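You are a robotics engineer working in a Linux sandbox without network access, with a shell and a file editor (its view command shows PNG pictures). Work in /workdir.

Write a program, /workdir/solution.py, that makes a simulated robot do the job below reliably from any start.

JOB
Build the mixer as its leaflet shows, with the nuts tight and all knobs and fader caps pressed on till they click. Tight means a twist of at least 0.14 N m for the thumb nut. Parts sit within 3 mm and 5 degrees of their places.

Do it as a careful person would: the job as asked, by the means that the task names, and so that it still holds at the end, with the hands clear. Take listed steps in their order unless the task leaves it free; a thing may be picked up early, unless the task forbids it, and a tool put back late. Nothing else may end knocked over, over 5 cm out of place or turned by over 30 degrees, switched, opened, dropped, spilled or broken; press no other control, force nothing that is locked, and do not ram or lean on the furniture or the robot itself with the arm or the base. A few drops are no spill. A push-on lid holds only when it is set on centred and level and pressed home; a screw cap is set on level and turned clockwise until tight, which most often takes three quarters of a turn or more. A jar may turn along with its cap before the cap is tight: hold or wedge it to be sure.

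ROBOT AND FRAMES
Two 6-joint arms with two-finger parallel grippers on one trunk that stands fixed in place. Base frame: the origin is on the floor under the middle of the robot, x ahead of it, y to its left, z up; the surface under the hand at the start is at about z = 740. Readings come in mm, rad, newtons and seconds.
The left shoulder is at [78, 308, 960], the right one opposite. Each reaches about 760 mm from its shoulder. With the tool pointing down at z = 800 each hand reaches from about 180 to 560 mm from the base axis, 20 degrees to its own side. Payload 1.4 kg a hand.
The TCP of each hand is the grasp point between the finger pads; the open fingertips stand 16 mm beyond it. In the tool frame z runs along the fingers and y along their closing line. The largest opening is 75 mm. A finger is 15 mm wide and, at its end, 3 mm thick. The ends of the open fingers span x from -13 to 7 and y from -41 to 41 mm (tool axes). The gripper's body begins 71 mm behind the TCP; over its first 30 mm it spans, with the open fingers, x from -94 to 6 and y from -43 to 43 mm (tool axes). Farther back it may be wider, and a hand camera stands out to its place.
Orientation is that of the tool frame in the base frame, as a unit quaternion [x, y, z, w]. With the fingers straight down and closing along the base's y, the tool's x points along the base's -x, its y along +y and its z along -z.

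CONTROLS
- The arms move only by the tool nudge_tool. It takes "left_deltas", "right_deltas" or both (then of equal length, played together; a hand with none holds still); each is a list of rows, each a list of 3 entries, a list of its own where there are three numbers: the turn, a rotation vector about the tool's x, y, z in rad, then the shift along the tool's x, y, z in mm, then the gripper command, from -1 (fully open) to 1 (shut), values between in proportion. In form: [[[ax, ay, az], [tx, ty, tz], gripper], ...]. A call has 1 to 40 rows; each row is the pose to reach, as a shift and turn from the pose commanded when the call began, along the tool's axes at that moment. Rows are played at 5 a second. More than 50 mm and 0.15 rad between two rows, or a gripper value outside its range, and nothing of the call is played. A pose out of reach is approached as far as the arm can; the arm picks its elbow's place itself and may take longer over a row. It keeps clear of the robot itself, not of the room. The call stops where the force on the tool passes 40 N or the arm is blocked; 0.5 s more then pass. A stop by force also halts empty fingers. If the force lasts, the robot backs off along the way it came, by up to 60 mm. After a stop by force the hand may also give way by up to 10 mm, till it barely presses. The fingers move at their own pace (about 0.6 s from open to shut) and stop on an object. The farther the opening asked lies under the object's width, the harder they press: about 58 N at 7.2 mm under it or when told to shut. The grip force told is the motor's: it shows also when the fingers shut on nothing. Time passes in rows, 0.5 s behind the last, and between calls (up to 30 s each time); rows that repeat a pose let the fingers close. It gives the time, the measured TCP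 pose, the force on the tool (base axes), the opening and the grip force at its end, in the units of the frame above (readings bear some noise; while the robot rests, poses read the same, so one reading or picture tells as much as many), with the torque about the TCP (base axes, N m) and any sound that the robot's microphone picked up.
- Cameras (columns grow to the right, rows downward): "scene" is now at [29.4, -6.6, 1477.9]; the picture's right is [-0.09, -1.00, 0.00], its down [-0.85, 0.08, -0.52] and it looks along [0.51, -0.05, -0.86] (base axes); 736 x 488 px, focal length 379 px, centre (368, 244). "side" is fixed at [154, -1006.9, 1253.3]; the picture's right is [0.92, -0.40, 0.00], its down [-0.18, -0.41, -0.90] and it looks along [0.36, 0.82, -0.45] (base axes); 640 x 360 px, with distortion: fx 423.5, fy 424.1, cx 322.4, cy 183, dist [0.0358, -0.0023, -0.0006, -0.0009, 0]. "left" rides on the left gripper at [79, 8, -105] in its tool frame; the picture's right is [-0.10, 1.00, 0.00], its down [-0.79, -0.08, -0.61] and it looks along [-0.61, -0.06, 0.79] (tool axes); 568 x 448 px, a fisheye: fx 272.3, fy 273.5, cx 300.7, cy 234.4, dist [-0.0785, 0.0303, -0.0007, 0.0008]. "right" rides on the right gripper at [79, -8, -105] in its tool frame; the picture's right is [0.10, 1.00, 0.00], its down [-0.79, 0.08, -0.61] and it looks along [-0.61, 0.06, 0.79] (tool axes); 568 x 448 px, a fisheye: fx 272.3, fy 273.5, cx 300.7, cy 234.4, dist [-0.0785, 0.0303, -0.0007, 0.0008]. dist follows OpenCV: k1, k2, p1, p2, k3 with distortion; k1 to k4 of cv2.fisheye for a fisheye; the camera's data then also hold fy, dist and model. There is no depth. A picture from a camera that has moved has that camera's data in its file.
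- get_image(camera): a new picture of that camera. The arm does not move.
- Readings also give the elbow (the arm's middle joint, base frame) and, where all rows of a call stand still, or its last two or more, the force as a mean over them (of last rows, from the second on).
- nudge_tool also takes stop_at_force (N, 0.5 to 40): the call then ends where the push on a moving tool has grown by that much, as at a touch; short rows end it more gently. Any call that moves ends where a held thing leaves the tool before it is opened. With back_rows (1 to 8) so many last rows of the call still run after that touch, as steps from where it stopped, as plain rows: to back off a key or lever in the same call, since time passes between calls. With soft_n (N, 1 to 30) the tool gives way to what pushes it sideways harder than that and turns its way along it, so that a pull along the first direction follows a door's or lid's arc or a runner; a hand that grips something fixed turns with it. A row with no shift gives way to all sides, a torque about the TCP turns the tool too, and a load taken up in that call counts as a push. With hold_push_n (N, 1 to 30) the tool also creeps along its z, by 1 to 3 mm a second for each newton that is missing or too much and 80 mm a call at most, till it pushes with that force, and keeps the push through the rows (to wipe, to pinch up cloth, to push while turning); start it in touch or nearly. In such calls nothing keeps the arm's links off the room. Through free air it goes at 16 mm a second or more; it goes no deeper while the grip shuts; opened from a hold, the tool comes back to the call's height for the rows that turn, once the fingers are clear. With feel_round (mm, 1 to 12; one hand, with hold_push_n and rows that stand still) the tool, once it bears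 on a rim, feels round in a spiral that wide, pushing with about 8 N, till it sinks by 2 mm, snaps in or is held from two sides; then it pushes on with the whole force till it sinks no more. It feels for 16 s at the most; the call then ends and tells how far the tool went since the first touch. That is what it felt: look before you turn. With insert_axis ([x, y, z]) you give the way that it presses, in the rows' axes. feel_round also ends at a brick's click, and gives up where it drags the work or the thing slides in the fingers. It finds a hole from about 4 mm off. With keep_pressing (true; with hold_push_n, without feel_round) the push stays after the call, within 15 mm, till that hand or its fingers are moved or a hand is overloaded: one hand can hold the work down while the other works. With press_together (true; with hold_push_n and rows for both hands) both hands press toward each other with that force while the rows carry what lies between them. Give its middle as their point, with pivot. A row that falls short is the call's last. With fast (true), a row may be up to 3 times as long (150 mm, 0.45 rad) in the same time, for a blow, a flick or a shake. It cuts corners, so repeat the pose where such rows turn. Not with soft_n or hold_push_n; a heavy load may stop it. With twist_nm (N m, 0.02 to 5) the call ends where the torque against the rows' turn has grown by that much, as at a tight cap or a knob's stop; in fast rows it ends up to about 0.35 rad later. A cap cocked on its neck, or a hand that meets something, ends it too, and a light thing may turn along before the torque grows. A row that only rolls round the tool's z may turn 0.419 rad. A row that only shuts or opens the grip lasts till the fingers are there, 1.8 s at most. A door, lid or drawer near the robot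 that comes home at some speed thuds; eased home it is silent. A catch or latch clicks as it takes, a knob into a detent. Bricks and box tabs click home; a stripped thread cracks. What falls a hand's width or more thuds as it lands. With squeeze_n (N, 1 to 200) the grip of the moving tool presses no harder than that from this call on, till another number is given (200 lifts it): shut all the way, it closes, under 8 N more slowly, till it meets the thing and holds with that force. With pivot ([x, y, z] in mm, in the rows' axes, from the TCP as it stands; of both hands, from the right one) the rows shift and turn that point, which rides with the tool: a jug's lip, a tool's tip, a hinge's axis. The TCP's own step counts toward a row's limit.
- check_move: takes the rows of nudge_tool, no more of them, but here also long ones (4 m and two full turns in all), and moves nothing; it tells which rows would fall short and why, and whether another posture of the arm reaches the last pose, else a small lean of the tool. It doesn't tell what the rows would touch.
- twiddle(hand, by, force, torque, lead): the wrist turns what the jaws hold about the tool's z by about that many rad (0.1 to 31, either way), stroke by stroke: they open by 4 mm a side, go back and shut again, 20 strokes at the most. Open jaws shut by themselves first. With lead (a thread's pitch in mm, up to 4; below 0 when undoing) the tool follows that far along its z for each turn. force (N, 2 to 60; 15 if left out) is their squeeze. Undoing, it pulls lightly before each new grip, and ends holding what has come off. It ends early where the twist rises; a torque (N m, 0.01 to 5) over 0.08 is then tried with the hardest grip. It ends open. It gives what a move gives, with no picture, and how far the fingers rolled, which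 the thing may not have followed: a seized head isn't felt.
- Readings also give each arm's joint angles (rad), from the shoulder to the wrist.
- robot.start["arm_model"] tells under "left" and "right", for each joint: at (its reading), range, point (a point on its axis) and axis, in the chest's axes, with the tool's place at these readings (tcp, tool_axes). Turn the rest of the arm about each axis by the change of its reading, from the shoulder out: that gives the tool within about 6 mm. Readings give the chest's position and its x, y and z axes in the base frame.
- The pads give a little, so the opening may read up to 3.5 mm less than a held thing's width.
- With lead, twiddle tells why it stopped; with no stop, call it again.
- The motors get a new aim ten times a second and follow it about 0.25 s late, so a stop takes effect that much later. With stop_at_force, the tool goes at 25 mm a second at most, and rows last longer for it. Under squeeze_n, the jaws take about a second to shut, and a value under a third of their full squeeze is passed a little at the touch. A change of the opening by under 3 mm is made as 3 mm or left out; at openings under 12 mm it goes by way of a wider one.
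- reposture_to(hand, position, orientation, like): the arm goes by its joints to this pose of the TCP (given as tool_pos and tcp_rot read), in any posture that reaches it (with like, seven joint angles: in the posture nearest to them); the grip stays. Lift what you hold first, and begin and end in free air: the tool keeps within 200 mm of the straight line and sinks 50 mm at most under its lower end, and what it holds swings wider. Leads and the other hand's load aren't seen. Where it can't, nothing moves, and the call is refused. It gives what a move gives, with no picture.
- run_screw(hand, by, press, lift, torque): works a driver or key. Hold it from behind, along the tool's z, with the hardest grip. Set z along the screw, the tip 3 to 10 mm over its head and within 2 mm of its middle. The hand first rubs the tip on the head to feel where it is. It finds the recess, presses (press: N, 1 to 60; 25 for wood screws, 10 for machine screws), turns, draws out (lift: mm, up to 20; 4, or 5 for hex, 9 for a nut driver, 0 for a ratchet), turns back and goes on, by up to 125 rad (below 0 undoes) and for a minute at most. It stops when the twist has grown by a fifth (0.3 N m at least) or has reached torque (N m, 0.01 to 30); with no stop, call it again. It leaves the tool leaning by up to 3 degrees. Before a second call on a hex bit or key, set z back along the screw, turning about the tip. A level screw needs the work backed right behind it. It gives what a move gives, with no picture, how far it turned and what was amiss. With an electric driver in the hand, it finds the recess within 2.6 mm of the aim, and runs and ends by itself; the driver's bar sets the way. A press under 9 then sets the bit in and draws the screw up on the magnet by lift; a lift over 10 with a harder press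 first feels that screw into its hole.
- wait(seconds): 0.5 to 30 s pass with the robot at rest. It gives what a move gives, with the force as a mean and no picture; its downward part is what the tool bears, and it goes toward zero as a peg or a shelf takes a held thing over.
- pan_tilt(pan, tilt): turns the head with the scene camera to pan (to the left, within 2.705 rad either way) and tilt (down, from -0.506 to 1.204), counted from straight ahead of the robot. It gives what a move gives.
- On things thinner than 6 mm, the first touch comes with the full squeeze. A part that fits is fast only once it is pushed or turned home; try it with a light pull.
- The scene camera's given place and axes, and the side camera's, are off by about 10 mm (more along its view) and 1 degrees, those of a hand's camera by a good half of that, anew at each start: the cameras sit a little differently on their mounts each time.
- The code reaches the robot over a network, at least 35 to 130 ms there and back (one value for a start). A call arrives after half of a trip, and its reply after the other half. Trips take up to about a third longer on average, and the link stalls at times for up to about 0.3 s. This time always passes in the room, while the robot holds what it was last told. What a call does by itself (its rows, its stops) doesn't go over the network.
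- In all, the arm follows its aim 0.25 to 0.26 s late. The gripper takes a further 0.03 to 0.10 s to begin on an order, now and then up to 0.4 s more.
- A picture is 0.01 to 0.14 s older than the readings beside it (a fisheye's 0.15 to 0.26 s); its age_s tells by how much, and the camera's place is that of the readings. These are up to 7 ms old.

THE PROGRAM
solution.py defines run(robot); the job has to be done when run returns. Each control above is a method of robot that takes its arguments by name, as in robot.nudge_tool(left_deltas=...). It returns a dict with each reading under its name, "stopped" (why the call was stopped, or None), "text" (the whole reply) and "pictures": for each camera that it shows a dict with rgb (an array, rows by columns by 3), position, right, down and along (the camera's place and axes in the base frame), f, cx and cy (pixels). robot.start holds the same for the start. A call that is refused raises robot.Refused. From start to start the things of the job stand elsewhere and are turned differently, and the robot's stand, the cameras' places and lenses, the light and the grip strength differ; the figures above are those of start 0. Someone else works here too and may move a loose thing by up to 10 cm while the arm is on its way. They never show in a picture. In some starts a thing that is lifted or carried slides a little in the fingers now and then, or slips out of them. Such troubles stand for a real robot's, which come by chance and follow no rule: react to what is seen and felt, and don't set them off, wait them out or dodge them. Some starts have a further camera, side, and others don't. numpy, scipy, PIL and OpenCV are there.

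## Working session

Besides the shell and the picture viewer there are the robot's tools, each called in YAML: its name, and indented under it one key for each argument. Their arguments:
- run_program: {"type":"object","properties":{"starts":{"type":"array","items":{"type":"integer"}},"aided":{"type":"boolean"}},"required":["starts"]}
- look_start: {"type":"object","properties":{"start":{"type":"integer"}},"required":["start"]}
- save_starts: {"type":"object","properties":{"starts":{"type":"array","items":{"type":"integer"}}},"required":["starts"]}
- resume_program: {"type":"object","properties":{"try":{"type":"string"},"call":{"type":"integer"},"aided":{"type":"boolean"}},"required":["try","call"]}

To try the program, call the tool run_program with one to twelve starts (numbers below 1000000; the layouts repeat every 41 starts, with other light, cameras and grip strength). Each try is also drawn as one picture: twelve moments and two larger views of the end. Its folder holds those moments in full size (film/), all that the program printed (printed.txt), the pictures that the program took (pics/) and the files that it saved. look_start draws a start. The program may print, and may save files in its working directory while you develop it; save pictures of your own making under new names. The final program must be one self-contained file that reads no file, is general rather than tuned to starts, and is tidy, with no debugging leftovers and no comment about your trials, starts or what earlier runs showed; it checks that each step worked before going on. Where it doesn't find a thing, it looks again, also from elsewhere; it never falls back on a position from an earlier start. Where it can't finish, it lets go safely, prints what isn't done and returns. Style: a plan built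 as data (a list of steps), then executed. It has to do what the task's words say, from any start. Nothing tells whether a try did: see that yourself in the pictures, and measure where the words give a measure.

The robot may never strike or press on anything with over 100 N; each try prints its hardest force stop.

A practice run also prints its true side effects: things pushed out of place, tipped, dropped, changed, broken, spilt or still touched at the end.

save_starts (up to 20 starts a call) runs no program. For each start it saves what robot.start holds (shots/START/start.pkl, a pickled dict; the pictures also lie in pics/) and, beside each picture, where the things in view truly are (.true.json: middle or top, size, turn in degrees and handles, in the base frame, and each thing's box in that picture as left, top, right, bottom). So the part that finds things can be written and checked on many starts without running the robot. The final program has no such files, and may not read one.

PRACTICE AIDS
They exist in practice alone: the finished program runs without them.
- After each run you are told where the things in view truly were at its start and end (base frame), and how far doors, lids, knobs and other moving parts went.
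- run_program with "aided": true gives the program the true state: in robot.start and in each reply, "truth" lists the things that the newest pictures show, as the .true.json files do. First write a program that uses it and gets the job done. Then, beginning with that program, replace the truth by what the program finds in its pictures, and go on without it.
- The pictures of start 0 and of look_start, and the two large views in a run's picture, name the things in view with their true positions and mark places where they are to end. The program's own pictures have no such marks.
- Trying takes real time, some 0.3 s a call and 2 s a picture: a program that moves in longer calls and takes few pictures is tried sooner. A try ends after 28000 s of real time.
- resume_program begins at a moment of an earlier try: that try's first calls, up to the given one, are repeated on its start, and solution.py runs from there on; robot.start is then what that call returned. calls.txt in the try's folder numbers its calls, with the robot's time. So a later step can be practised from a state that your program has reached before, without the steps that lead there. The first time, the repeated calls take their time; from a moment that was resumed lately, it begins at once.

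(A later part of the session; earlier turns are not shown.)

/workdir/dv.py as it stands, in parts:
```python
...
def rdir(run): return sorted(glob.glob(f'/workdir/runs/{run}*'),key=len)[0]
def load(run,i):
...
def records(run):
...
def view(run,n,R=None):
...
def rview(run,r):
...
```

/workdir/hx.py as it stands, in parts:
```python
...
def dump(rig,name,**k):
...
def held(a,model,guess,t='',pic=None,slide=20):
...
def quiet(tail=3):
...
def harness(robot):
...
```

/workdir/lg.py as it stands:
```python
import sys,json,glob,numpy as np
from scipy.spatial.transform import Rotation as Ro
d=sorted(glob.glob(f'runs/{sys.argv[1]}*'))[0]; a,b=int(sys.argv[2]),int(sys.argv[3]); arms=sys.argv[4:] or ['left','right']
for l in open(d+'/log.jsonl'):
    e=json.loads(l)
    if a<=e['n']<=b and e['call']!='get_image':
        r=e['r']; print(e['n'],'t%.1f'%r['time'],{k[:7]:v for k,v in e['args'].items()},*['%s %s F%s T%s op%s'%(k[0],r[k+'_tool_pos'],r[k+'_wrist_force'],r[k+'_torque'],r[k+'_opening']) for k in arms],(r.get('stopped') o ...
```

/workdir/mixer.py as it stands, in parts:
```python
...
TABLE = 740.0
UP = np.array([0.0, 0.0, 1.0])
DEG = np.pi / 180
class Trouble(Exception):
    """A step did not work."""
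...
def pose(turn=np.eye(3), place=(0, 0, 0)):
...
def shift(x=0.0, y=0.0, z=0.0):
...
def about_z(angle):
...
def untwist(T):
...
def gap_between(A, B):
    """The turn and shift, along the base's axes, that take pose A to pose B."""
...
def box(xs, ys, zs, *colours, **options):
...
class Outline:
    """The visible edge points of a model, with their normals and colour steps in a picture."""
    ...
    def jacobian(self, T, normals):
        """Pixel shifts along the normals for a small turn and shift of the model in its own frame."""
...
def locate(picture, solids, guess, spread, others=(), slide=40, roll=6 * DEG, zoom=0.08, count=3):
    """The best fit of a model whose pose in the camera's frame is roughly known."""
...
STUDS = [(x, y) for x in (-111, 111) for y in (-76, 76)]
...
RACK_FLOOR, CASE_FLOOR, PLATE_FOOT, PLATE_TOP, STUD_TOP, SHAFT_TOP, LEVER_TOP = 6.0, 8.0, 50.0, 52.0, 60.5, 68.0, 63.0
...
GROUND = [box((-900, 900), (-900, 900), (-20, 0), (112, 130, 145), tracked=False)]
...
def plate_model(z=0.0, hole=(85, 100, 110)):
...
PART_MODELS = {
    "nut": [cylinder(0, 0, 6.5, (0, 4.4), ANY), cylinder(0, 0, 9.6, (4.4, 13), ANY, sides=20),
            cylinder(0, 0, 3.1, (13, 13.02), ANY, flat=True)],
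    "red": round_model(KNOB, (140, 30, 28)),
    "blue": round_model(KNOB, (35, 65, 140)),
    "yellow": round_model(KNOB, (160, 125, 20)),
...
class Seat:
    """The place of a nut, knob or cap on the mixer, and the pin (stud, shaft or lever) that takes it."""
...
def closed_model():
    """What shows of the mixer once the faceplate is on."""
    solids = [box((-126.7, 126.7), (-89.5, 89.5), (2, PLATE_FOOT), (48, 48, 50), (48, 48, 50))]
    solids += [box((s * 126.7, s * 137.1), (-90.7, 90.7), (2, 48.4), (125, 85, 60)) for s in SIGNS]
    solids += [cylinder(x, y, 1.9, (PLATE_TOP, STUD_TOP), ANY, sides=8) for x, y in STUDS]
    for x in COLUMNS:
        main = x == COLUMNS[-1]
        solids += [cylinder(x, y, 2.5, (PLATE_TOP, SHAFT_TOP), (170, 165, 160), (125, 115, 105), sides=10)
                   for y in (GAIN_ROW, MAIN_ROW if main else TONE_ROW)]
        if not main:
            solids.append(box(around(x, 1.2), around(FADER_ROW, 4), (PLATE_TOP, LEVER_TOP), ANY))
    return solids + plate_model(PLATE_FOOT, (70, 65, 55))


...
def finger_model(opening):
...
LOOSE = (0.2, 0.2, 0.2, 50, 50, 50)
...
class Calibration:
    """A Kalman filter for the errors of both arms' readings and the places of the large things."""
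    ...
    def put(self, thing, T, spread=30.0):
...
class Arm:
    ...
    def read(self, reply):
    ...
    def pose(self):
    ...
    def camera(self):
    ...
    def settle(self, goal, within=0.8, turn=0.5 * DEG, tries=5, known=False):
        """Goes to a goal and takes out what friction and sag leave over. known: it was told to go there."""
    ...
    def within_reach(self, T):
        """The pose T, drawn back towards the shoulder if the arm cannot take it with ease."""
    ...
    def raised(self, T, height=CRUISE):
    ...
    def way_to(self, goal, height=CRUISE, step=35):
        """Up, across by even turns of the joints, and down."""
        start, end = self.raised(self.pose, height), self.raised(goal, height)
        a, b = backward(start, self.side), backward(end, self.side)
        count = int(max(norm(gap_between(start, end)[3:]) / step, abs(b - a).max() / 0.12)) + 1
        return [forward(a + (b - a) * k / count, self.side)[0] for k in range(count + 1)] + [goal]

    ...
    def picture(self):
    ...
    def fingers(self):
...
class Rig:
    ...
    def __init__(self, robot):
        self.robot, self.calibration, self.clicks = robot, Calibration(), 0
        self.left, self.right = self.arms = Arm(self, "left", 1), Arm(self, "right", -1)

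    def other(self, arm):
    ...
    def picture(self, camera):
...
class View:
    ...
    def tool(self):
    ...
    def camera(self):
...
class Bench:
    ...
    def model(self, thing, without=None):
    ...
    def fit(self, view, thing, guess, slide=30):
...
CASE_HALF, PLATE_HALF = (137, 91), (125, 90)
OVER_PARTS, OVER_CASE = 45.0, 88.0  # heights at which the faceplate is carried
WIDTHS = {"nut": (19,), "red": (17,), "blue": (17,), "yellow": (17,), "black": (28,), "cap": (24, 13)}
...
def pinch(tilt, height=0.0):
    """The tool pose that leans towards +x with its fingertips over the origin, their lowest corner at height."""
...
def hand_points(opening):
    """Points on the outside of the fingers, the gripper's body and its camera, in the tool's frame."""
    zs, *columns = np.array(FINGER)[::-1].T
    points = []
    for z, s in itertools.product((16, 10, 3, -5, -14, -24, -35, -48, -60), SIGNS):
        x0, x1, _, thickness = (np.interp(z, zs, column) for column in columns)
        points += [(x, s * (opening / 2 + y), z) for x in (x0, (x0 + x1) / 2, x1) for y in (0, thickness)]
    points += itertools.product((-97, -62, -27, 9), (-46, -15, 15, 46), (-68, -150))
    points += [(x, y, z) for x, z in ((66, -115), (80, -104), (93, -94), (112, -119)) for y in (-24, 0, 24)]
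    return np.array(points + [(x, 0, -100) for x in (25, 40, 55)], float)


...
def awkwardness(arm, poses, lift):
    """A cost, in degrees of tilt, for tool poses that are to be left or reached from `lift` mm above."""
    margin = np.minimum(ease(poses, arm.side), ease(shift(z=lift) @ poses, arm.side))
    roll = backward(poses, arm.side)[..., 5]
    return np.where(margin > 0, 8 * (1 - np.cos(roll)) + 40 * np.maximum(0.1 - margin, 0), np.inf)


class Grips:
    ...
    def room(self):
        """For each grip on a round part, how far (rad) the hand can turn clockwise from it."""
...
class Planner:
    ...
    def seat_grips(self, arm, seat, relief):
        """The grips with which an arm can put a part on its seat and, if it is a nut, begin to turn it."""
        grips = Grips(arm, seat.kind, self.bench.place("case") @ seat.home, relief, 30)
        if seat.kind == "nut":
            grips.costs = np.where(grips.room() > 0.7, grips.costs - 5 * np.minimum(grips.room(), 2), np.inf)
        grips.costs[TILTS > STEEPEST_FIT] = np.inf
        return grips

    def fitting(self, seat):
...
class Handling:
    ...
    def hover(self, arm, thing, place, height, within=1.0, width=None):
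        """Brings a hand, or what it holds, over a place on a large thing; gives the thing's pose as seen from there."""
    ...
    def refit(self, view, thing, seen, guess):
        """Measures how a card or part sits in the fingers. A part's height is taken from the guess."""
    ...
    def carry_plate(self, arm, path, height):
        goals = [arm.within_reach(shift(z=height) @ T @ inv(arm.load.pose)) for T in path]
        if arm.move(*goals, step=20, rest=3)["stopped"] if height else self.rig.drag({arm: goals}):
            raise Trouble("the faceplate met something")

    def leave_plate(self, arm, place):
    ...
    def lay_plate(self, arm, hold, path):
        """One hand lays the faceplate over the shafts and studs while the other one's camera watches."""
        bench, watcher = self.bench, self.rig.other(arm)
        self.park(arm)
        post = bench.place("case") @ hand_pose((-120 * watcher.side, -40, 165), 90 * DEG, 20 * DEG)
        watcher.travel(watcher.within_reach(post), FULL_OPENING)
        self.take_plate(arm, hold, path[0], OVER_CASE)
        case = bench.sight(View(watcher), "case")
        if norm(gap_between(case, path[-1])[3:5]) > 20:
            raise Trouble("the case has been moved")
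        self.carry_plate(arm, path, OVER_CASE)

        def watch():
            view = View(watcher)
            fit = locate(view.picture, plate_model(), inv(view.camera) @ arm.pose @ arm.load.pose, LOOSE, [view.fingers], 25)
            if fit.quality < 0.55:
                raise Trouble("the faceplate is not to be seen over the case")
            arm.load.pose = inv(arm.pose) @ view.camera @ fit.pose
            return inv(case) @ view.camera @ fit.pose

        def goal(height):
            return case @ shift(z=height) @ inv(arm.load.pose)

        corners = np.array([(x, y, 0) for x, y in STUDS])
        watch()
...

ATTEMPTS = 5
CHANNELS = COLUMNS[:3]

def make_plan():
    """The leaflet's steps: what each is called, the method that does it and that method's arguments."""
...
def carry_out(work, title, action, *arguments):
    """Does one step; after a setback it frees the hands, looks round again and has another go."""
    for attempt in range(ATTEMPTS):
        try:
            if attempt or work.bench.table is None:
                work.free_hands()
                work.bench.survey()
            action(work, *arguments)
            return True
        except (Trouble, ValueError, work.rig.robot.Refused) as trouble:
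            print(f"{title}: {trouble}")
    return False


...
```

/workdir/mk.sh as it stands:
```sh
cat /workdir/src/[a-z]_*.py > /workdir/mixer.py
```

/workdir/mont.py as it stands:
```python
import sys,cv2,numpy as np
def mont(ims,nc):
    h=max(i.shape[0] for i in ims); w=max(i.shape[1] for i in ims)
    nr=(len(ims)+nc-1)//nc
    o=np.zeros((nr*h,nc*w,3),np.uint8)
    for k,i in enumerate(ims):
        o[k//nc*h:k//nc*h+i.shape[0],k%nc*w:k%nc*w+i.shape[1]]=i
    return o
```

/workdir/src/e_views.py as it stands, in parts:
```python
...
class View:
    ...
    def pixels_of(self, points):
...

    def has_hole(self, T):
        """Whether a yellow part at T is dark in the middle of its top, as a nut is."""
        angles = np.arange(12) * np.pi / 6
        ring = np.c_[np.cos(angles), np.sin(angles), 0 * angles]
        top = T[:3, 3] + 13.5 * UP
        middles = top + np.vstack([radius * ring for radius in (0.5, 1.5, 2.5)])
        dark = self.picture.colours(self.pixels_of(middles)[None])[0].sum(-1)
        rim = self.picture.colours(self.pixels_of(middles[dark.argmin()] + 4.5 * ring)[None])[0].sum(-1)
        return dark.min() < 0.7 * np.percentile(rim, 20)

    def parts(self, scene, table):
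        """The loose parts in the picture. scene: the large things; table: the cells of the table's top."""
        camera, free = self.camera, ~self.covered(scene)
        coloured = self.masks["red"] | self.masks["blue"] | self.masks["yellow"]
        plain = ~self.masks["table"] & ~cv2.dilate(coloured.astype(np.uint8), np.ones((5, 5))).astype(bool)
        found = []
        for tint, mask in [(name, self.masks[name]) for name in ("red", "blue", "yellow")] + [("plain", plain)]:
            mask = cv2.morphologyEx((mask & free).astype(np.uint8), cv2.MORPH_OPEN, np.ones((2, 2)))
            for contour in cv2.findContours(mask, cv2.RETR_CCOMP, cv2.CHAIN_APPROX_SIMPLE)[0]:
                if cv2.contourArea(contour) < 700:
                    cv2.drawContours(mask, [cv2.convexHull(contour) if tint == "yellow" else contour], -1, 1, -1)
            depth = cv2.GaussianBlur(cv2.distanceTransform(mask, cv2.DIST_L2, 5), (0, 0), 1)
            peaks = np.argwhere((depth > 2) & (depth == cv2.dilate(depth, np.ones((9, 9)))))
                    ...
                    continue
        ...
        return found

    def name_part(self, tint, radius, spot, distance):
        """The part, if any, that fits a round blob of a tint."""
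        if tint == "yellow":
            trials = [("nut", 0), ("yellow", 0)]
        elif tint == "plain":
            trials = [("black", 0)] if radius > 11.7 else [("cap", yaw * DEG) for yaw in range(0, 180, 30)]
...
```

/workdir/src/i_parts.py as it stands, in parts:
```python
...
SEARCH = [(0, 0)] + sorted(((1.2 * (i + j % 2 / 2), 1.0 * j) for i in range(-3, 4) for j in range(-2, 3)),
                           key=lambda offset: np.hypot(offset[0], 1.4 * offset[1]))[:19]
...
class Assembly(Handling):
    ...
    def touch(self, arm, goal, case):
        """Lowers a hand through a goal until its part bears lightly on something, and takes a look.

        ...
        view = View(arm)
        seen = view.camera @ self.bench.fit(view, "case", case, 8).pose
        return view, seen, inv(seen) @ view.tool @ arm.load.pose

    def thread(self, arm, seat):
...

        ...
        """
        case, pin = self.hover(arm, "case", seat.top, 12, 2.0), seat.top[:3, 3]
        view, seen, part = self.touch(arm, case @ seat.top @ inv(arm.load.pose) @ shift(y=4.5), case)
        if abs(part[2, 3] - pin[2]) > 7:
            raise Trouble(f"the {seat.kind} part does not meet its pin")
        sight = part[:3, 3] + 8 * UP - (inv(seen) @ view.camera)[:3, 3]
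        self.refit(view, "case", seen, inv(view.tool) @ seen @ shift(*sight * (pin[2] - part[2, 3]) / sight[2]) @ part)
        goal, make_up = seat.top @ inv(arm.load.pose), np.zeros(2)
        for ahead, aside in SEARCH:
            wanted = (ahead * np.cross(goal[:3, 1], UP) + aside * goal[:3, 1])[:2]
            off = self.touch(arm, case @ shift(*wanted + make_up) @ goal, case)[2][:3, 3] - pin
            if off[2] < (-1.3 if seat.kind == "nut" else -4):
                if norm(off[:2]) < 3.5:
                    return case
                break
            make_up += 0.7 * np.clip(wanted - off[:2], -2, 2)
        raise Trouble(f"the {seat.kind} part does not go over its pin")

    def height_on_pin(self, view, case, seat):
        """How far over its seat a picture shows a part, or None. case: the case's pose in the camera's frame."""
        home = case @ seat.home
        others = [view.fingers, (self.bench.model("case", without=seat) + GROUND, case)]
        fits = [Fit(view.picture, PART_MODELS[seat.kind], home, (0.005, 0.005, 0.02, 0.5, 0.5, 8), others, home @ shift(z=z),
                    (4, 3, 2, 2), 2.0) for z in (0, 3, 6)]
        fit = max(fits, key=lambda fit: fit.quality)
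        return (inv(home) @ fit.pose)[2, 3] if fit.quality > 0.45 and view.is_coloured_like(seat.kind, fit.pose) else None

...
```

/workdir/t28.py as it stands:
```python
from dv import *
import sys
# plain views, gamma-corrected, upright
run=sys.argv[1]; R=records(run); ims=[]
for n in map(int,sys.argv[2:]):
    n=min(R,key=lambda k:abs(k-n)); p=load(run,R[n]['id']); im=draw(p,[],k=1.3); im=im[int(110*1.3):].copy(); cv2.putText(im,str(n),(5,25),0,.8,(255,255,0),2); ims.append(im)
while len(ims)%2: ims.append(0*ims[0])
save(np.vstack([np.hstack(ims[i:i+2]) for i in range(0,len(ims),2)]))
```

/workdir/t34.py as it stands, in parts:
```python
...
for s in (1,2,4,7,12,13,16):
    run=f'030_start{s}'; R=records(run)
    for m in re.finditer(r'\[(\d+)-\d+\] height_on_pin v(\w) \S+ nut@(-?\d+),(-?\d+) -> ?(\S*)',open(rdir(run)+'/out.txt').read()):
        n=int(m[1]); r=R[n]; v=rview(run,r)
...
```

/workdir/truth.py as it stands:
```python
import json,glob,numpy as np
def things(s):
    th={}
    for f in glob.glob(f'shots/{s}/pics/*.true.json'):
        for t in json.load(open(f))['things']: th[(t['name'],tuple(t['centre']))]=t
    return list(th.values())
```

View /workdir/v/a.png

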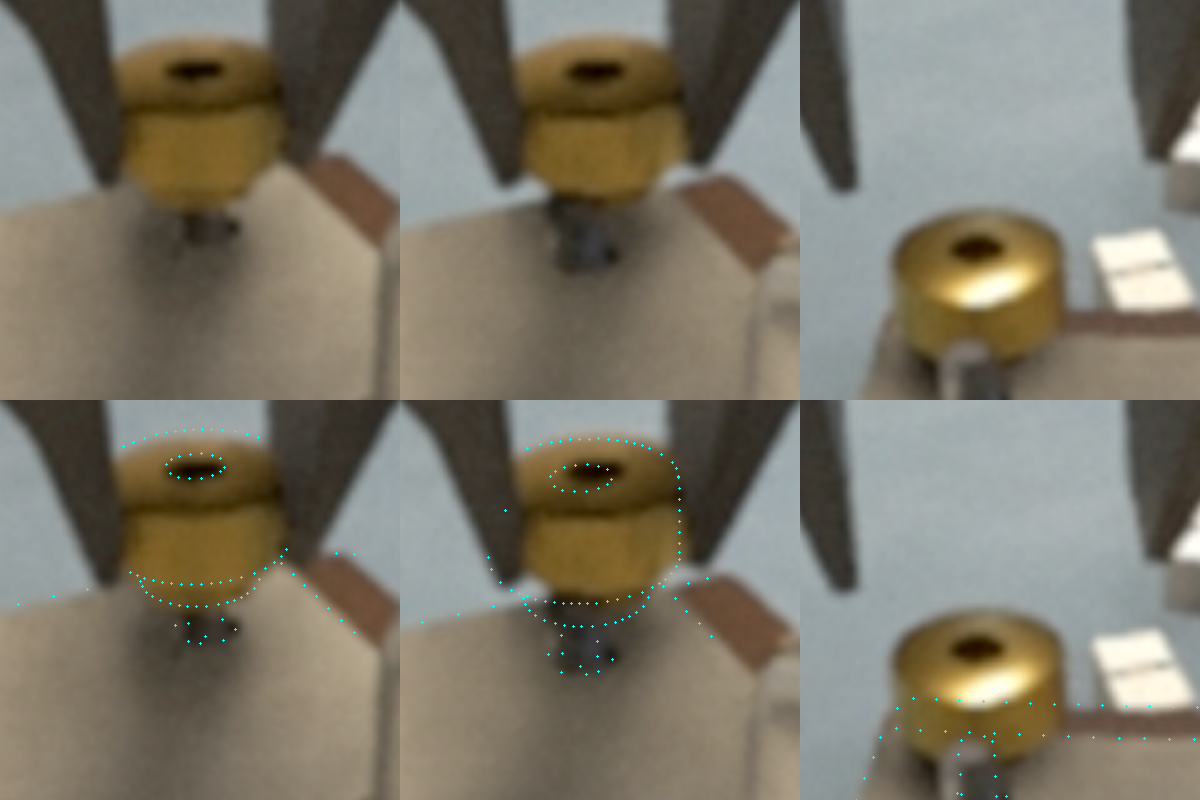

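```bash
cd /workdir; cat > t36.py <<'E'
from dv import *
import re,sys
# all touches: loose fit, tight fit, kinematics, truth
D=[]
for s in (1,2,4,7,12,13,16):
    run=f'030_start{s}'; R=records(run); txt=open(rdir(run)+'/out.txt').read()
    for m in re.finditer(r'\[(\d+)-(\d+)\] hover (\w)\S+ case \((\S+?),(\S+?),(\S+?);\S+ 12 2.00.*\n((?:    .*\n)*)\[\d+-(\d+)\] thread',txt):
        h,e=int(m[2]),int(m[8]); ns=[n for n in R if h<=n<=e]; pin=np.array([float(m[k]) for k in(4,5,6)])
        kind=R[ns[-1]]['load'][0]; model=closed_model()+GROUND
        vs=[rview(run,R[n]) for n in ns]; v=vs[0]
        case=v.camera@locate(v.picture,model,inv(v.camera)@v.rec['things']['case'],LOOSE,[v.fingers,*v.held],20).pose
        rows=[]
        for v in vs[1:]:
            g=inv(v.camera)@case; o=[v.fingers,*v.held]; held=v.held[0][1]
            loose=locate(v.picture,model,g,LOOSE,o,8)
            tight=locate(v.picture,model,g,(.002,.002,.004,1,1,.5),o,8,0,0,1)
            tr=[t for t in v.rec['truth'] if kind in t['name']]; W=(v.tool@inv(v.rec['tic'])@held)[:3,3]
            tr=min(tr,key=lambda t:norm(np.subtract(t['centre'],W)),default=None)
            rows.append(dict(n=v.rec['n'],kin=(inv(g)@held)[:3,3]-pin,loose=(inv(loose.pose)@held)[:3,3]-pin,tight=(inv(tight.pose)@held)[:3,3]-pin,ql=loose.quality,qt=tight.quality,dl=untwist(inv(g)@loose.pose),truth=tr and tr.get('foot_top_z',[0])[0]))
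        D.append(dict(run=run,kind=kind,pin=pin,rows=rows,tilt=np.arccos(-v.tool[2,2])/DEG,arm=m[3],hover=h))
pickle.dump(D,open('touches.pkl','wb'))
E
time python3 t36.py; python3 - <<'E'
import pickle,numpy as np
D=pickle.load(open('/workdir/touches.pkl','rb'))
for d in D:
    if d['kind']=='nut':
        print(d['run'][9:],d['arm'],d['pin'][:2].astype(int),'t%.0f'%d['tilt'],' | '.join('%.1f %.1f %.1f %s'%(r['kin'][2],r['loose'][2],r['tight'][2],r['truth'] and int(r['truth']-800)) for r in d['rows'][:9]))
dl=np.array([r['dl'] for d in D for r in d['rows']]); print(np.percentile(abs(dl),[50,90,97],axis=0).round(4))
E
```

```text
1 L [-111  -76] t0 -1.6 0.3 -0.2 0 | -2.1 -0.1 -0.5 0 | -2.2 -0.2 -0.7 0 | -3.7 -2.4 -2.6 -2
1 L [-111   76] t0 -1.8 -0.5 -0.6 0 | -3.0 -2.1 -2.0 -2
1 R [111 -76] t3 -2.5 -16.3 -1.6 0
1 R [111 -76] t4 -0.0 -13.7 1.4 0
1 R [111 -76] t3 0.3 -12.9 1.8 0 | -1.8 -15.2 -0.6 0
1 R [111 -76] t3 -2.1 -15.7 -1.2 0
2 L [-111  -76] t0 -1.5 -0.1 -0.2 0 | -3.2 -1.9 -2.1 -2
2 L [-111   76] t8 -4.3 -2.2 -2.3 0 | -3.9 -2.1 -2.2 -2
2 R [111 -76] t3 -6.7 -2.7 -6.4 0 | -3.1 -0.8 -1.5 0 | -3.6 -0.9 -2.2 0 | -3.8 -1.9 -2.4 -2
2 R [111  76] t12 -1.9 0.1 -0.1 0 | -2.2 0.0 -0.2 0 | -3.7 -2.5 -2.4 -2
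4 L [-111  -76] t4 -3.1 -0.3 -2.0 0 | -3.1 -1.8 -1.2 0
4 L [-111   76] t25 -1.4 0.0 0.1 0 | -2.1 -1.2 -1.2 -2 | -0.3 1.2 1.1 0 | -1.0 1.0 1.0 0 | -0.7 1.0 1.0 0 | -0.9 1.0 0.9 0 | -2.5 -1.1 -1.1 -2 | -2.4 -1.1 -1.1 -2 | -2.4 -1.1 -1.1 -2
4 L [-111   76] t21 -2.8 -0.9 -1.0 0 | -1.9 0.1 -0.1 0 | -3.9 -2.0 -2.1 -2
4 R [111 -76] t4 -0.5 0.6 0.6 0 | -3.0 -1.9 -2.0 -2
4 R [111  76] t25 -3.2 -1.2 -1.4 0 | -3.9 -2.1 -2.2 -2
7 L [-111  -76] t1 -1.7 -0.2 -0.3 0 | -3.1 -2.3 -2.3 -2
7 L [-111   76] t9 -0.6 0.4 0.4 0 | -2.7 -2.0 -2.1 -2
7 R [111 -76] t4 -9.9 -8.5 -8.9 0
7 R [111 -76] t4 -9.0 -7.2 -7.8 0
7 R [111 -76] t4 -3.1 -8.8 -2.4 0
12 L [-111  -76] t3 -3.7 -2.4 -2.4 0 | -3.9 -3.1 -2.8 -2
12 L [-111   76] t8 -3.3 -2.3 -2.3 0 | -2.1 0.1 -0.0 0 | -1.4 0.0 -0.0 0 | -3.6 -2.1 -2.1 -2
12 R [111 -76] t4 -1.0 -0.5 -0.6 0 | -0.6 -0.1 -0.3 0 | -2.0 -2.2 -2.1 -2
12 R [111  76] t4 -0.1 1.5 1.3 0 | -2.5 -1.2 -1.4 -2 | -2.9 -1.8 -1.9 -2
13 L [-111  -76] t1 -0.7 1.5 1.5 0 | -2.0 -0.1 0.0 0 | -3.2 -2.3 -2.1 -2
13 L [-111   76] t32 -3.6 -2.1 -2.2 0 | -2.3 -0.0 -0.2 0 | -3.6 -1.8 -2.0 -2
13 R [111 -76] t3 -4.4 -3.3 -3.4 0 | -2.1 1.3 -0.8 0 | -2.1 -0.4 -1.1 0 | -2.3 -0.1 -1.4 0 | -2.1 0.8 -1.2 0 | -3.9 -0.0 -3.2 -2 | -3.5 -0.3 -2.7 -2 | -2.3 -0.6 -1.7 0 | -3.6 -2.9 -3.0 -2
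13 R [111  76] t7 -2.7 -1.7 -1.8 0 | -1.7 0.1 -0.1 0 | -3.2 -2.2 -2.3 -2
16 R [-111  -76] t20 -2.8 -0.6 -0.7 0 | -2.2 0.0 -0.1 0 | -3.7 -2.0 -2.1 -2
16 L [-111   76] t4 -2.2 -1.2 -1.2 0 | -2.7 -2.6 -2.6 -2
16 L [111 -76] t4 -2.3 -0.5 -0.6 0 | -3.7 -1.9 -2.0 -2
16 L [111  76] t31 -4.0 -2.0 -2.1 -2 | -4.0 -1.6 -1.6 -4
[[2.3000e-03 1.8000e-03 2.2000e-03 8.5020e-01 5.9810e-01 1.4534e+00]
 [6.2000e-03 7.5000e-03 1.5800e-02 2.3108e+00 1.6036e+00 2.2408e+00]
 [5.7000e-02 3.9600e-02 2.3000e-02 3.8681e+00 4.9984e+00 4.1287e+00]]
real	1m56.918s
user	1m52.674s
sys	0m1.495s
```

```bash
cd /workdir; python3 - <<'E'
s=open('t36.py').read()
s=s.replace("held=v.held[0][1]","held=vs[-1].held[0][1]").replace("model=closed_model()+GROUND","model=MODEL").replace("D=[]","""D=[]
cm=closed_model(); MODEL=[box((-126.7,126.7),(-89.5,89.5),(2,PLATE_FOOT),(48,48,50),(48,48,50),tracked=False)]+cm[1:]+GROUND""").replace("        kind=R[ns[-1]]['load'][0];","        if pin[2]!=60.5: continue\n        kind=R[ns[-1]]['load'][0];")
s=s.replace("        rows=[]\n","        rows=[]; hov=gap_between(v.rec['things']['case'],case)\n").replace("hover=h))","hover=h,hov=hov))")
open('t36.py','w').write(s)
E
python3 t36.py; cat > t37.py <<'E'
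import pickle,numpy as np
D=pickle.load(open('/workdir/touches.pkl','rb'))
for d in D:
    if d['kind']=='nut':
        f=d['rows'][0]; print(d['run'][9:],d['arm'],d['pin'][:2].astype(int),'t%.0f'%d['tilt'],'hov%.1f'%d['hov'][5],'first %.1f %.1f %.1f |'%(f['kin'][2],f['loose'][2],f['tight'][2]),' | '.join('%.1f %.1f %.1f %s'%(*[r[k][2]-f[k][2] for k in('kin','loose','tight')],'IN' if r['truth'] and r['truth']<799 else '') for r in d['rows'][1:9]))
E
python3 t37.py
```

```text
1 L [-111  -76] t0 hov-0.5 first -1.5 0.0 -0.2 | -0.2 0.0 -0.0  | -0.3 0.1 -0.1  | -1.8 -2.3 -2.1 IN
1 L [-111   76] t0 hov0.5 first -1.3 0.1 0.0 | -1.7 -2.1 -2.0 IN
1 R [111 -76] t3 hov0.4 first -2.5 -1.1 -1.5 | 
1 R [111 -76] t4 hov0.3 first 0.1 1.8 1.5 | 
1 R [111 -76] t3 hov0.0 first -1.7 0.2 -0.3 | 0.1 0.0 -0.1 
1 R [111 -76] t3 hov-0.1 first -1.9 -0.7 -1.0 | 
2 L [-111  -76] t0 hov0.8 first -1.4 0.0 -0.1 | -1.7 -2.0 -1.9 IN
2 L [-111   76] t8 hov1.1 first -2.1 -0.1 -0.1 | -1.8 -2.0 -2.0 IN
2 R [111 -76] t3 hov2.6 first -3.4 1.8 -2.9 | 0.9 -0.2 2.1  | 0.4 0.0 0.2  | 0.2 -1.1 1.1 IN
2 R [111  76] t12 hov1.2 first -2.1 -0.1 -0.3 | -0.1 -0.2 0.0  | -1.6 -2.4 -2.3 IN
4 L [-111  -76] t4 hov0.6 first -2.5 1.5 -1.5 | -0.3 -1.4 0.6 
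4 L [-111   76] t25 hov-0.5 first -1.5 -0.0 -0.0 | -0.6 -1.2 -1.2 IN | 1.2 1.1 1.1  | 0.5 1.1 1.0  | 0.8 1.0 1.0  | 0.5 1.0 0.9  | -1.0 -1.1 -1.1 IN | -1.0 -1.0 -1.0 IN | -0.9 -1.1 -1.1 IN
4 L [-111   76] t21 hov0.5 first -1.8 -0.0 -0.1 | -0.1 0.1 0.0  | -2.0 -2.0 -2.0 IN
4 R [111 -76] t4 hov-0.8 first -0.8 0.4 0.4 | -1.9 -1.7 -2.0 IN
4 R [111  76] t25 hov1.0 first -2.0 -0.0 -0.2 | -1.8 -2.0 -2.0 IN
7 L [-111  -76] t1 hov0.1 first -1.5 -0.0 -0.1 | -1.6 -2.2 -2.2 IN
7 L [-111   76] t9 hov-0.4 first -0.9 -0.0 -0.0 | -1.6 -1.7 -1.9 IN
7 R [111 -76] t4 hov0.4 first -2.6 -0.5 -1.1 | 
7 R [111 -76] t4 hov-0.1 first -1.5 0.4 -0.1 | 
7 R [111 -76] t4 hov-0.5 first -2.9 -0.8 -2.3 | 
12 L [-111  -76] t3 hov1.4 first -1.1 0.4 0.2 | -2.5 -2.9 -2.7 IN
12 L [-111   76] t8 hov0.8 first -0.7 0.0 -0.0 | -1.1 0.2 -0.0  | -0.4 0.1 -0.0  | -2.7 -2.0 -2.0 IN
12 R [111 -76] t4 hov-1.0 first -0.3 0.8 0.3 | 0.0 -0.4 -0.1  | -1.3 -2.0 -1.7 IN
12 R [111  76] t4 hov0.3 first -1.5 -0.0 -0.2 | -0.9 -1.2 -1.2 IN | -1.3 -1.8 -1.8 IN
13 L [-111  -76] t1 hov0.9 first -2.2 -0.0 0.0 | 0.1 -0.0 -0.0  | -1.1 -2.3 -2.1 IN
13 L [-111   76] t32 hov0.9 first -1.4 -0.0 -0.1 | -0.7 0.0 -0.0  | -2.0 -1.8 -1.9 IN
13 R [111 -76] t3 hov1.5 first -1.3 -0.1 -0.2 | -0.8 -0.2 -0.6  | -0.9 -0.4 -0.8  | -1.1 -0.2 -1.4  | -0.9 0.5 -0.8  | -2.7 0.2 -3.0 IN | -2.3 -0.1 -2.4 IN | -1.1 -0.4 -1.6  | -2.3 0.1 -2.7 IN
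13 R [111  76] t7 hov-0.1 first -1.0 -0.0 -0.1 | -0.8 0.1 -0.0  | -2.3 -2.2 -2.2 IN
16 R [-111  -76] t20 hov0.7 first -2.3 -0.0 -0.2 | 0.2 0.1 0.1  | -1.3 -1.9 -1.9 IN
16 L [-111   76] t4 hov0.7 first -0.9 0.1 0.1 | -1.6 -2.3 -2.1 IN
16 L [111 -76] t4 hov0.7 first -1.7 0.1 0.0 | -2.0 -2.0 -1.9 IN
16 L [111  76] t31 hov1.9 first -1.9 -0.0 -0.1 | -2.1 -1.5 -1.5 IN
```

```bash
cd /workdir; cat > t38.py <<'E'
from dv import *
D=pickle.load(open('touches.pkl','rb'))
R=records('030_start1'); v=view('030_start1',417,R); tic=v.rec['tic']
cm=closed_model(); MODEL=[box((-126.7,126.7),(-89.5,89.5),(2,PLATE_FOOT),(48,48,50),(48,48,50),tracked=False)]+cm[1:]+GROUND
def sigma(tool,top,kind):
    C=tic@inv(tool); o=Outline(v.picture,MODEL,C,[(finger_model(17),tic),(PART_MODELS[kind],C@top)]); A=o.jacobian(C,o.normals)
    S=inv(A.T@A+np.diag(np.array(LOOSE)**-2.)); h=np.r_[np.cross(top[:3,3],UP),UP]; return np.sqrt(h@S@h)
print('yaw (base, case at -90)',np.arange(-120,121,15))
for kind,x,y in [('nut',*s) for s in STUDS]+[('red',-69,52),('blue',-69,14),('black',69,-36),('cap',-69,-38)]:
    seat=Seat(kind,x,y)
    for tilt in (0,20): print(kind,x,y,tilt,np.array([sigma(seat.top@pose(about_z((yaw+90)*DEG))@pinch(tilt*DEG,3),seat.top,kind) for yaw in np.arange(-120,121,15)]).round(2))
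for d in D:
    if d['pin'][1]<0:
        r=records(d['run'])[d['rows'][0]['n']]; T=inv(r['things']['case'])@r['tool']; print(d['run'],d['arm'],d['pin'],'yaw %.0f'%(np.arctan2(T[1,1],T[0,1])/DEG%360-180))
E
python3 t38.py
```

```text
yaw (base, case at -90) [-120 -105  -90  -75  -60  -45  -30  -15    0   15   30   45   60   75   90  105  120]
nut -111 -76 0 [0.18 0.24 0.34 0.32 0.29 0.29 0.26 0.28 0.21 0.18 0.19 0.2  0.23 0.21 0.21 0.2  0.19]
nut -111 -76 20 [0.15 0.17 0.19 0.22 0.21 0.2  0.19 0.22 0.17 0.15 0.15 0.15 0.15 0.14 0.13 0.12 0.11]
nut -111 76 0 [0.39 0.37 0.35 0.25 0.2  0.18 0.17 0.18 0.18 0.17 0.16 0.18 0.19 0.19 0.21 0.21 0.21]
nut -111 76 20 [0.22 0.23 0.2  0.19 0.17 0.14 0.13 0.14 0.13 0.11 0.12 0.11 0.12 0.11 0.13 0.13 0.14]
nut 111 -76 0 [0.19 0.19 0.21 0.2  0.2  0.18 0.18 0.17 0.26 0.36 0.28 0.35 0.38 0.31 0.29 0.21 0.17]
nut 111 -76 20 [0.11 0.12 0.14 0.14 0.14 0.14 0.15 0.15 0.19 0.19 0.2  0.21 0.22 0.22 0.18 0.18 0.17]
nut 111 76 0 [0.21 0.2  0.2  0.19 0.19 0.18 0.17 0.17 0.17 0.17 0.16 0.18 0.19 0.24 0.34 0.33 0.35]
nut 111 76 20 [0.14 0.13 0.13 0.12 0.12 0.11 0.13 0.12 0.12 0.12 0.12 0.15 0.17 0.19 0.21 0.23 0.22]
red -69 52 0 [0.24 0.22 0.16 0.16 0.14 0.12 0.1  0.1  0.1  0.11 0.12 0.11 0.12 0.12 0.14 0.13 0.12]
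red -69 52 20 [0.15 0.16 0.13 0.11 0.1  0.09 0.09 0.08 0.1  0.08 0.07 0.08 0.09 0.09 0.1  0.11 0.1 ]
blue -69 14 0 [0.11 0.11 0.1  0.1  0.09 0.09 0.09 0.08 0.09 0.1  0.09 0.08 0.09 0.09 0.08 0.08 0.08]
blue -69 14 20 [0.09 0.09 0.08 0.07 0.07 0.07 0.08 0.07 0.08 0.07 0.06 0.06 0.06 0.06 0.06 0.07 0.07]
black 69 -36 0 [0.09 0.1  0.1  0.1  0.09 0.09 0.1  0.1  0.1  0.12 0.14 0.16 0.13 0.13 0.12 0.11 0.11]
black 69 -36 20 [0.07 0.07 0.07 0.08 0.08 0.08 0.08 0.08 0.09 0.1  0.11 0.1  0.11 0.11 0.1  0.09 0.08]
cap -69 -38 0 [0.1  0.11 0.12 0.13 0.16 0.14 0.12 0.11 0.1  0.1  0.1  0.09 0.1  0.1  0.1  0.09 0.08]
cap -69 -38 20 [0.07 0.08 0.1  0.1  0.1  0.1  0.1  0.09 0.09 0.08 0.08 0.08 0.07 0.07 0.06 0.06 0.06]
030_start1 L [-111.   -76.    60.5] yaw -60
030_start1 R [111.  -76.   60.5] yaw 45
030_start1 R [111.  -76.   60.5] yaw 45
030_start1 R [111.  -76.   60.5] yaw 45
030_start1 R [111.  -76.   60.5] yaw 45
030_start2 L [-111.   -76.    60.5] yaw -60
030_start2 R [111.  -76.   60.5] yaw 45
030_start4 L [-111.   -76.    60.5] yaw -15
030_start4 R [111.  -76.   60.5] yaw 45
030_start7 L [-111.   -76.    60.5] yaw -60
030_start7 R [111.  -76.   60.5] yaw 45
030_start7 R [111.  -76.   60.5] yaw 45
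030_start7 R [111.  -76.   60.5] yaw 45
030_start12 L [-111.   -76.    60.5] yaw -15
030_start12 R [111.  -76.   60.5] yaw 45
030_start13 L [-111.   -76.    60.5] yaw -60
030_start13 R [111.  -76.   60.5] yaw 45
030_start16 R [-111.   -76.    60.5] yaw 75
030_start16 L [111.  -76.   60.5] yaw -15
```

```bash
cd /workdir; python3 lg.py 030_start1 590 597 right | cut -c1-150;  python3 - <<'E'
from dv import *
R=records('030_start1')
for n in (589,592): 
    n=min(R,key=lambda k:abs(k-n)); print(n,[(t['name'],t['centre'],t.get('tilt')) for t in R[n]['truth'] if 'nut' in t['name']])
E
grep 'SURVEY #590' runs/030_start1/out.txt | cut -c1-400; python3 lg.py 030_start1 205 213 right | cut -c1-200;  python3 t28.py 030_start1 592 206
```

```text
590 t1157.4 {'left_de': 10} r [358.0, -434.3, 936.6] F[0.8, -0.2, -1.3] T[0.03, -0.01, 0.05] op0.0 
591 t1169.3 {'right_d': 12} r [324.5, -167.8, 801.7] F[-2.4, -2.2, 0.1] T[0.02, 0.04, 0.04] op31.0 
593 t1170.8 {'right_d': 3} r [323.4, -169.0, 773.6] F[-0.2, 0.9, 1.6] T[0.03, -0.01, 0.03] op31.0 
594 t1172.5 {'right_d': 4, 'stop_at': 20} r [323.2, -167.7, 762.7] F[-0.4, -0.6, 2.8] T[0.31, -0.11, -0.01] op30.8 stopped in row 4 (right hand): the 
595 t1173.8 {'right_d': 5, 'stop_at': 12} r [322.5, -167.3, 763.6] F[0.1, -2.2, 2.5] T[0.47, -0.39, -0.01] op30.8 stopped in row 3 (right hand): the f
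596 t1175.0 {'right_d': 3} r [322.6, -168.4, 763.6] F[-6.4, -4.0, 10.3] T[0.88, -0.87, 0.03] op30.8 
597 t1176.3 {'right_d': 3} r [322.5, -169.2, 764.9] F[-3.5, -1.4, 7.3] T[0.47, -0.42, 0.03] op31.0 
589 [('thumb nut', [703.0, 504.0, 746.0], 0), ('thumb nut', [475.0, 133.0, 799.0], 0), ('thumb nut', [324.0, 126.0, 799.0], 0), ('thumb nut', [325.0, -171.0, 746.0], 0)]
592 [('thumb nut', [703.0, 504.0, 746.0], 0), ('thumb nut', [475.0, 133.0, 799.0], 0), ('thumb nut', [324.0, 126.0, 799.0], 0), ('thumb nut', [325.0, -171.0, 746.0], 0)]
SURVEY #590 case(404.5,17.2,740.0;-87.7) rack(529.7,374.1,740.0;-90.0) yellow(391,-205) red(421,276) cap(324,220) red(329,269) cap(325,-338) blue(390,360) blue(591,-109) nut(326,-171) red(323,-274) blue(558,504) black(324,325) cap(410,518) nut(703,501)
205 t338.8 {'right_d': 6} r [491.9, -394.0, 798.6] F[0.4, -0.3, -4.6] T[-0.27, 0.13, -0.02] op10.2 
208 t341.5 {'right_d': 34} r [492.5, -390.2, 842.5] F[1.8, 0.3, -0.6] T[0.02, -0.05, -0.04] op0.0 stopped in row 4 (right hand): the held thing left the tool;
209 t342.7 {'right_d': 3} r [492.9, -389.8, 841.5] F[-3.2, 1.2, -0.4] T[0.01, -0.01, 0.02] op0.0 
210 t344.2 {'right_d': 3, 'squeeze': 200} r [492.7, -389.2, 840.5] F[3.1, -0.5, 0.1] T[0.01, -0.02, -0.01] op13.0 
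211 t345.6 {'right_d': 4} r [493.0, -389.8, 865.0] F[2.8, -0.4, 0.4] T[0.05, -0.03, 0.01] op13.0 
212 t348.7 {'left_de': 12} r [493.0, -389.7, 865.1] F[2.4, 0.0, 0.1] T[0.0, 0.0, -0.01] op13.0 
213 t351.4 {'right_d': 10} r [332.6, -409.1, 943.9] F[3.0, 0.0, 0.8] T[-0.03, 0.03, -0.05] op13.0 
```

View /workdir/v/a.png

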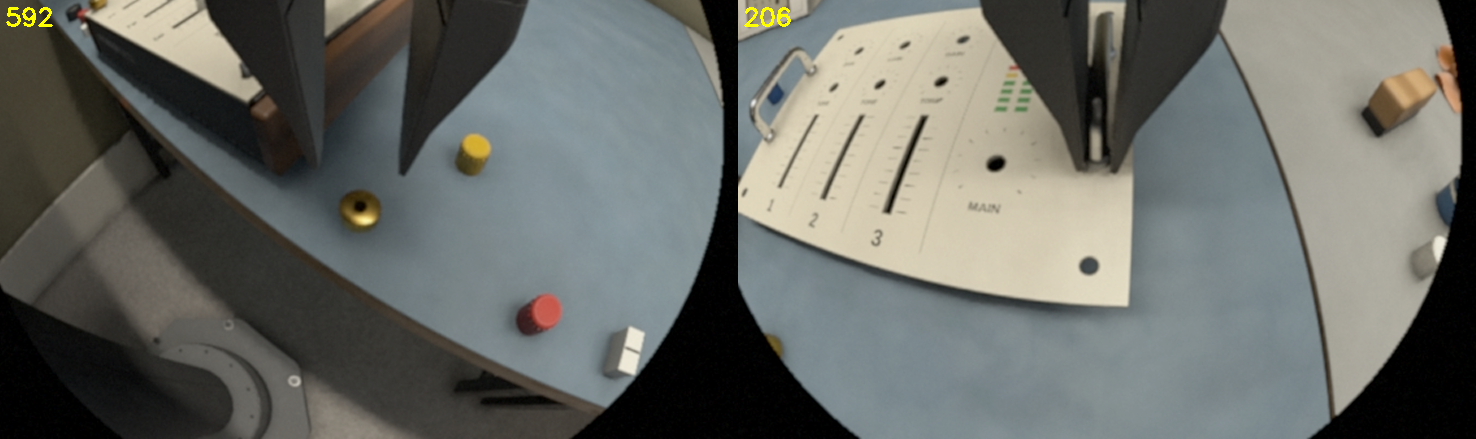

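```bash
cd /workdir; cat > ed.py <<'E'
def rep(f,*pairs):
    p='/workdir/src/'+f; import glob; p=glob.glob(p+'*.py')[0]; s=open(p).read()
    for a,b in zip(pairs[::2],pairs[1::2]):
        assert s.count(a)==1,(s.count(a),a)
        s=s.replace(a,b)
    open(p,'w').write(s)
E
python3 - <<'E'
from ed import rep
rep('c','solids = [box((-126.7, 126.7), (-89.5, 89.5), (2, PLATE_FOOT), (48, 48, 50), (48, 48, 50))]','solids = [box((-126.7, 126.7), (-89.5, 89.5), (2, PLATE_FOOT), (48, 48, 50), (48, 48, 50), tracked=False)]')
rep('d','''        start, end = self.raised(self.pose, height), self.raised(goal, height)
        a, b''','''        start = self.pose if self.pose[2, 3] > TABLE + height else self.raised(self.pose, height)
        end = self.raised(goal, height)
        a, b''',
'''        self.robot, self.calibration, self.clicks = robot, Calibration(), 0
''','''        self.robot, self.calibration, self.clicks = robot, Calibration(), 0
        self.favourite_roll = 0.0
''')
s=open('/workdir/src/e_views.py').read(); a=s.index('    def has_hole'); b=s.index('    def parts(')
rep('e',s[a:b],'''    def has_even_top(self, place):
        """Whether a yellow part has the evenly lit top of a knob, and not the gleam and the hole of a nut."""
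        patch = np.array([(x, y, 0) for x in range(-4, 5) for y in range(-4, 5) if x * x + y * y <= 20])
        colours = self.picture.colours(self.pixels_of(place + 18 * UP + patch[::2, None] + patch)) + 10
        light, blueness = colours.sum(-1), np.log(colours[..., 2] / colours[..., 1]).mean(1) - self.arm.table_tint[1]
        return (light.std(1) / light.mean(1) + np.maximum(blueness + 0.35, 0)).min() < 0.065

''','''            trials = [("nut", 0), ("yellow", 0)]''','''            trials = [("yellow" if self.has_even_top(spot - 8 * UP) else "nut", 0)]''',
'''        if tint == "yellow":
            fits = fits[:1] if self.has_hole(self.camera @ fits[0][1].pose) else fits[1:]
''','')
rep('g','OVER_PARTS, OVER_CASE = 45.0, 88.0','OVER_PARTS, OVER_CASE = 45.0, 104.0',
'''        x0, x1, _, thickness = (np.interp(z, zs, column) for column in columns)
        points += [(x, s * (opening / 2 + y), z) for x in (x0, (x0 + x1) / 2, x1) for y in (0, thickness)]
''','''        x0, x1, _, thickness = (np.interp(z, zs, column) for column in columns)
        margin = 0.14 * max(0, -14 - z)
        xs = np.linspace(x0 - margin, x1 + margin, 3 if z > -20 else 5)
        points += [(x, s * (opening / 2 + y), z) for x in xs for y in (0, thickness + margin)]
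''',
'''    points += itertools.product((-97, -62, -27, 9), (-46, -15, 15, 46), (-68, -150))
''','''    points += itertools.product(np.linspace(-97, 9, 7), np.linspace(-46, 46, 7), [-68])
    points += itertools.product((-97, -62, -27, 9), (-46, -15, 15, 46), [-150])
''',
'8 * (1 - np.cos(roll))','8 * (1 - np.cos(roll - arm.rig.favourite_roll))',
'''            grips.costs = np.where(grips.room() > 0.7, grips.costs - 5 * np.minimum(grips.room(), 2), np.inf)
''','''            grips.costs = np.where(grips.room() > 0.7, grips.costs - 5 * np.minimum(grips.room(), 2), np.inf)
        # Looking in over a corner, the camera sees too little of the faceplate past the fingers.
        grips.costs += 60 * np.maximum(np.cross(UP, grips.holds[..., :3, 1]) @ seat.home[:3, 3] / 135 - 0.5, 0)
''')
rep('h','''        goals = [arm.within_reach(shift(z=height) @ T @ inv(arm.load.pose)) for T in path]
''','''        goals = [arm.within_reach(shift(z=height) @ T @ inv(arm.load.pose)) for T in path]
        if height:
            arm.settle(goals[0], 5, 1 * DEG, 3)
''','(-120 * watcher.side, -40, 165)','(-120 * watcher.side, -40, 178)',
'''            arm.load.pose = inv(arm.pose) @ view.camera @ fit.pose
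''','''            arm.load.pose = inv(arm.pose) @ view.camera @ fit.pose
            below = locate(view.picture, bench.model("case") + GROUND, inv(view.camera) @ case, (0.002, 0.002, 0.1, 30, 30, 0.5),
                           [view.fingers, (plate_model(), fit.pose)], 30, zoom=0)
            if below.quality > 0.6 and norm(gap_between(case, view.camera @ below.pose)[3:]) > 3:
                case[:] = view.camera @ below.pose
                self.rig.calibration.put("case", case, 3)
''')
s=open('/workdir/src/i_parts.py').read(); a=s.index('        case, pin = self.hover(arm, "case", seat.top, 12, 2.0)'); b=s.index('    def height_on_pin')
rep('i',s[a:b],'''        case, pin = self.hover(arm, "case", seat.top, 12, 2.0), seat.top[:3, 3]
        across, make_up = (seat.top @ inv(arm.load.pose))[:3, 1] * [1, 1, 0], np.zeros(3)
        for _ in range(4):
            view, seen, part = self.touch(arm, case @ shift(*4.5 * across + make_up) @ seat.top @ inv(arm.load.pose), case)
            astray = (part[:3, 3] - pin) @ across - 4.5
            make_up -= 0.65 * astray * across
            if abs(astray) < 1.8:
                break
        if abs(astray) > 1.8 or abs(part[2, 3] - pin[2]) > 7:
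            raise Trouble(f"the {seat.kind} part does not meet its pin")
        sight = part[:3, 3] + 8 * UP - (inv(seen) @ view.camera)[:3, 3]
        self.refit(view, "case", seen, inv(view.tool) @ seen @ shift(*sight * (pin[2] - part[2, 3]) / sight[2]) @ part)
        goal, levels = seat.top @ inv(arm.load.pose), [0.0]
        for ahead, aside in SEARCH:
            wanted = ahead * np.cross(across, UP) + aside * across
            off = self.touch(arm, case @ shift(*wanted + make_up) @ goal, case)[2][:3, 3] - pin
            if off[2] < np.median(levels) - (1.15 if seat.kind == "nut" else 4):
                if norm(off[:2]) < 3.5:
                    return case
                break
            levels.append(off[2])
            make_up += 0.7 * np.clip(wanted - off, -2, 2) * [1, 1, 0]
        raise Trouble(f"the {seat.kind} part does not go over its pin")

''','''        seen = view.camera @ self.bench.fit(view, "case", case, 8).pose
''','''        seen = view.camera @ locate(view.picture, self.bench.model("case") + GROUND, inv(view.camera) @ case,
                                    (0.005, 0.005, 0.01, 2, 2, 1.5), [view.fingers, *view.held], 8, 0, 0, 1).pose
''')
rep('j','''ATTEMPTS = 5
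''','''ROLLS = (0.0, 0.8, -0.8, 0.4, -0.4)  # the wrists' favourite roll in each attempt at a step, so that no two are alike
''','''    for attempt in range(ATTEMPTS):
''','''    for attempt, work.rig.favourite_roll in enumerate(ROLLS):
''')
E
sh mk.sh; python3 - <<'E'
from dv import *
for yaw in (0,45,90,180):
    H=pose(about_z(yaw*DEG))@pinch(0); print(yaw,np.cross(UP,H[:3,1]),np.cross(H[:3,1],UP))
E
```

```text
0 [-1.  0.  0.] [1. 0. 0.]
45 [-0.71 -0.71  0.  ] [ 0.71  0.71 -0.  ]
90 [-0. -1.  0.] [ 0.  1. -0.]
180 [ 1. -0.  0.] [-1.  0.  0.]
```

```bash
cd /workdir; cat solution.py; cat > solution.py <<'E'
import sys; sys.path.insert(0,'/workdir')
from hx import *
def run(robot):
    plan=M.make_plan()[:2]; M.make_plan=lambda:plan
    with quiet(1): M.run(harness(robot))
E
```

```text
import sys; sys.path.insert(0,'/workdir')
from hx import *
def run(robot):
  with quiet(1):
    M.run(harness(robot))
```

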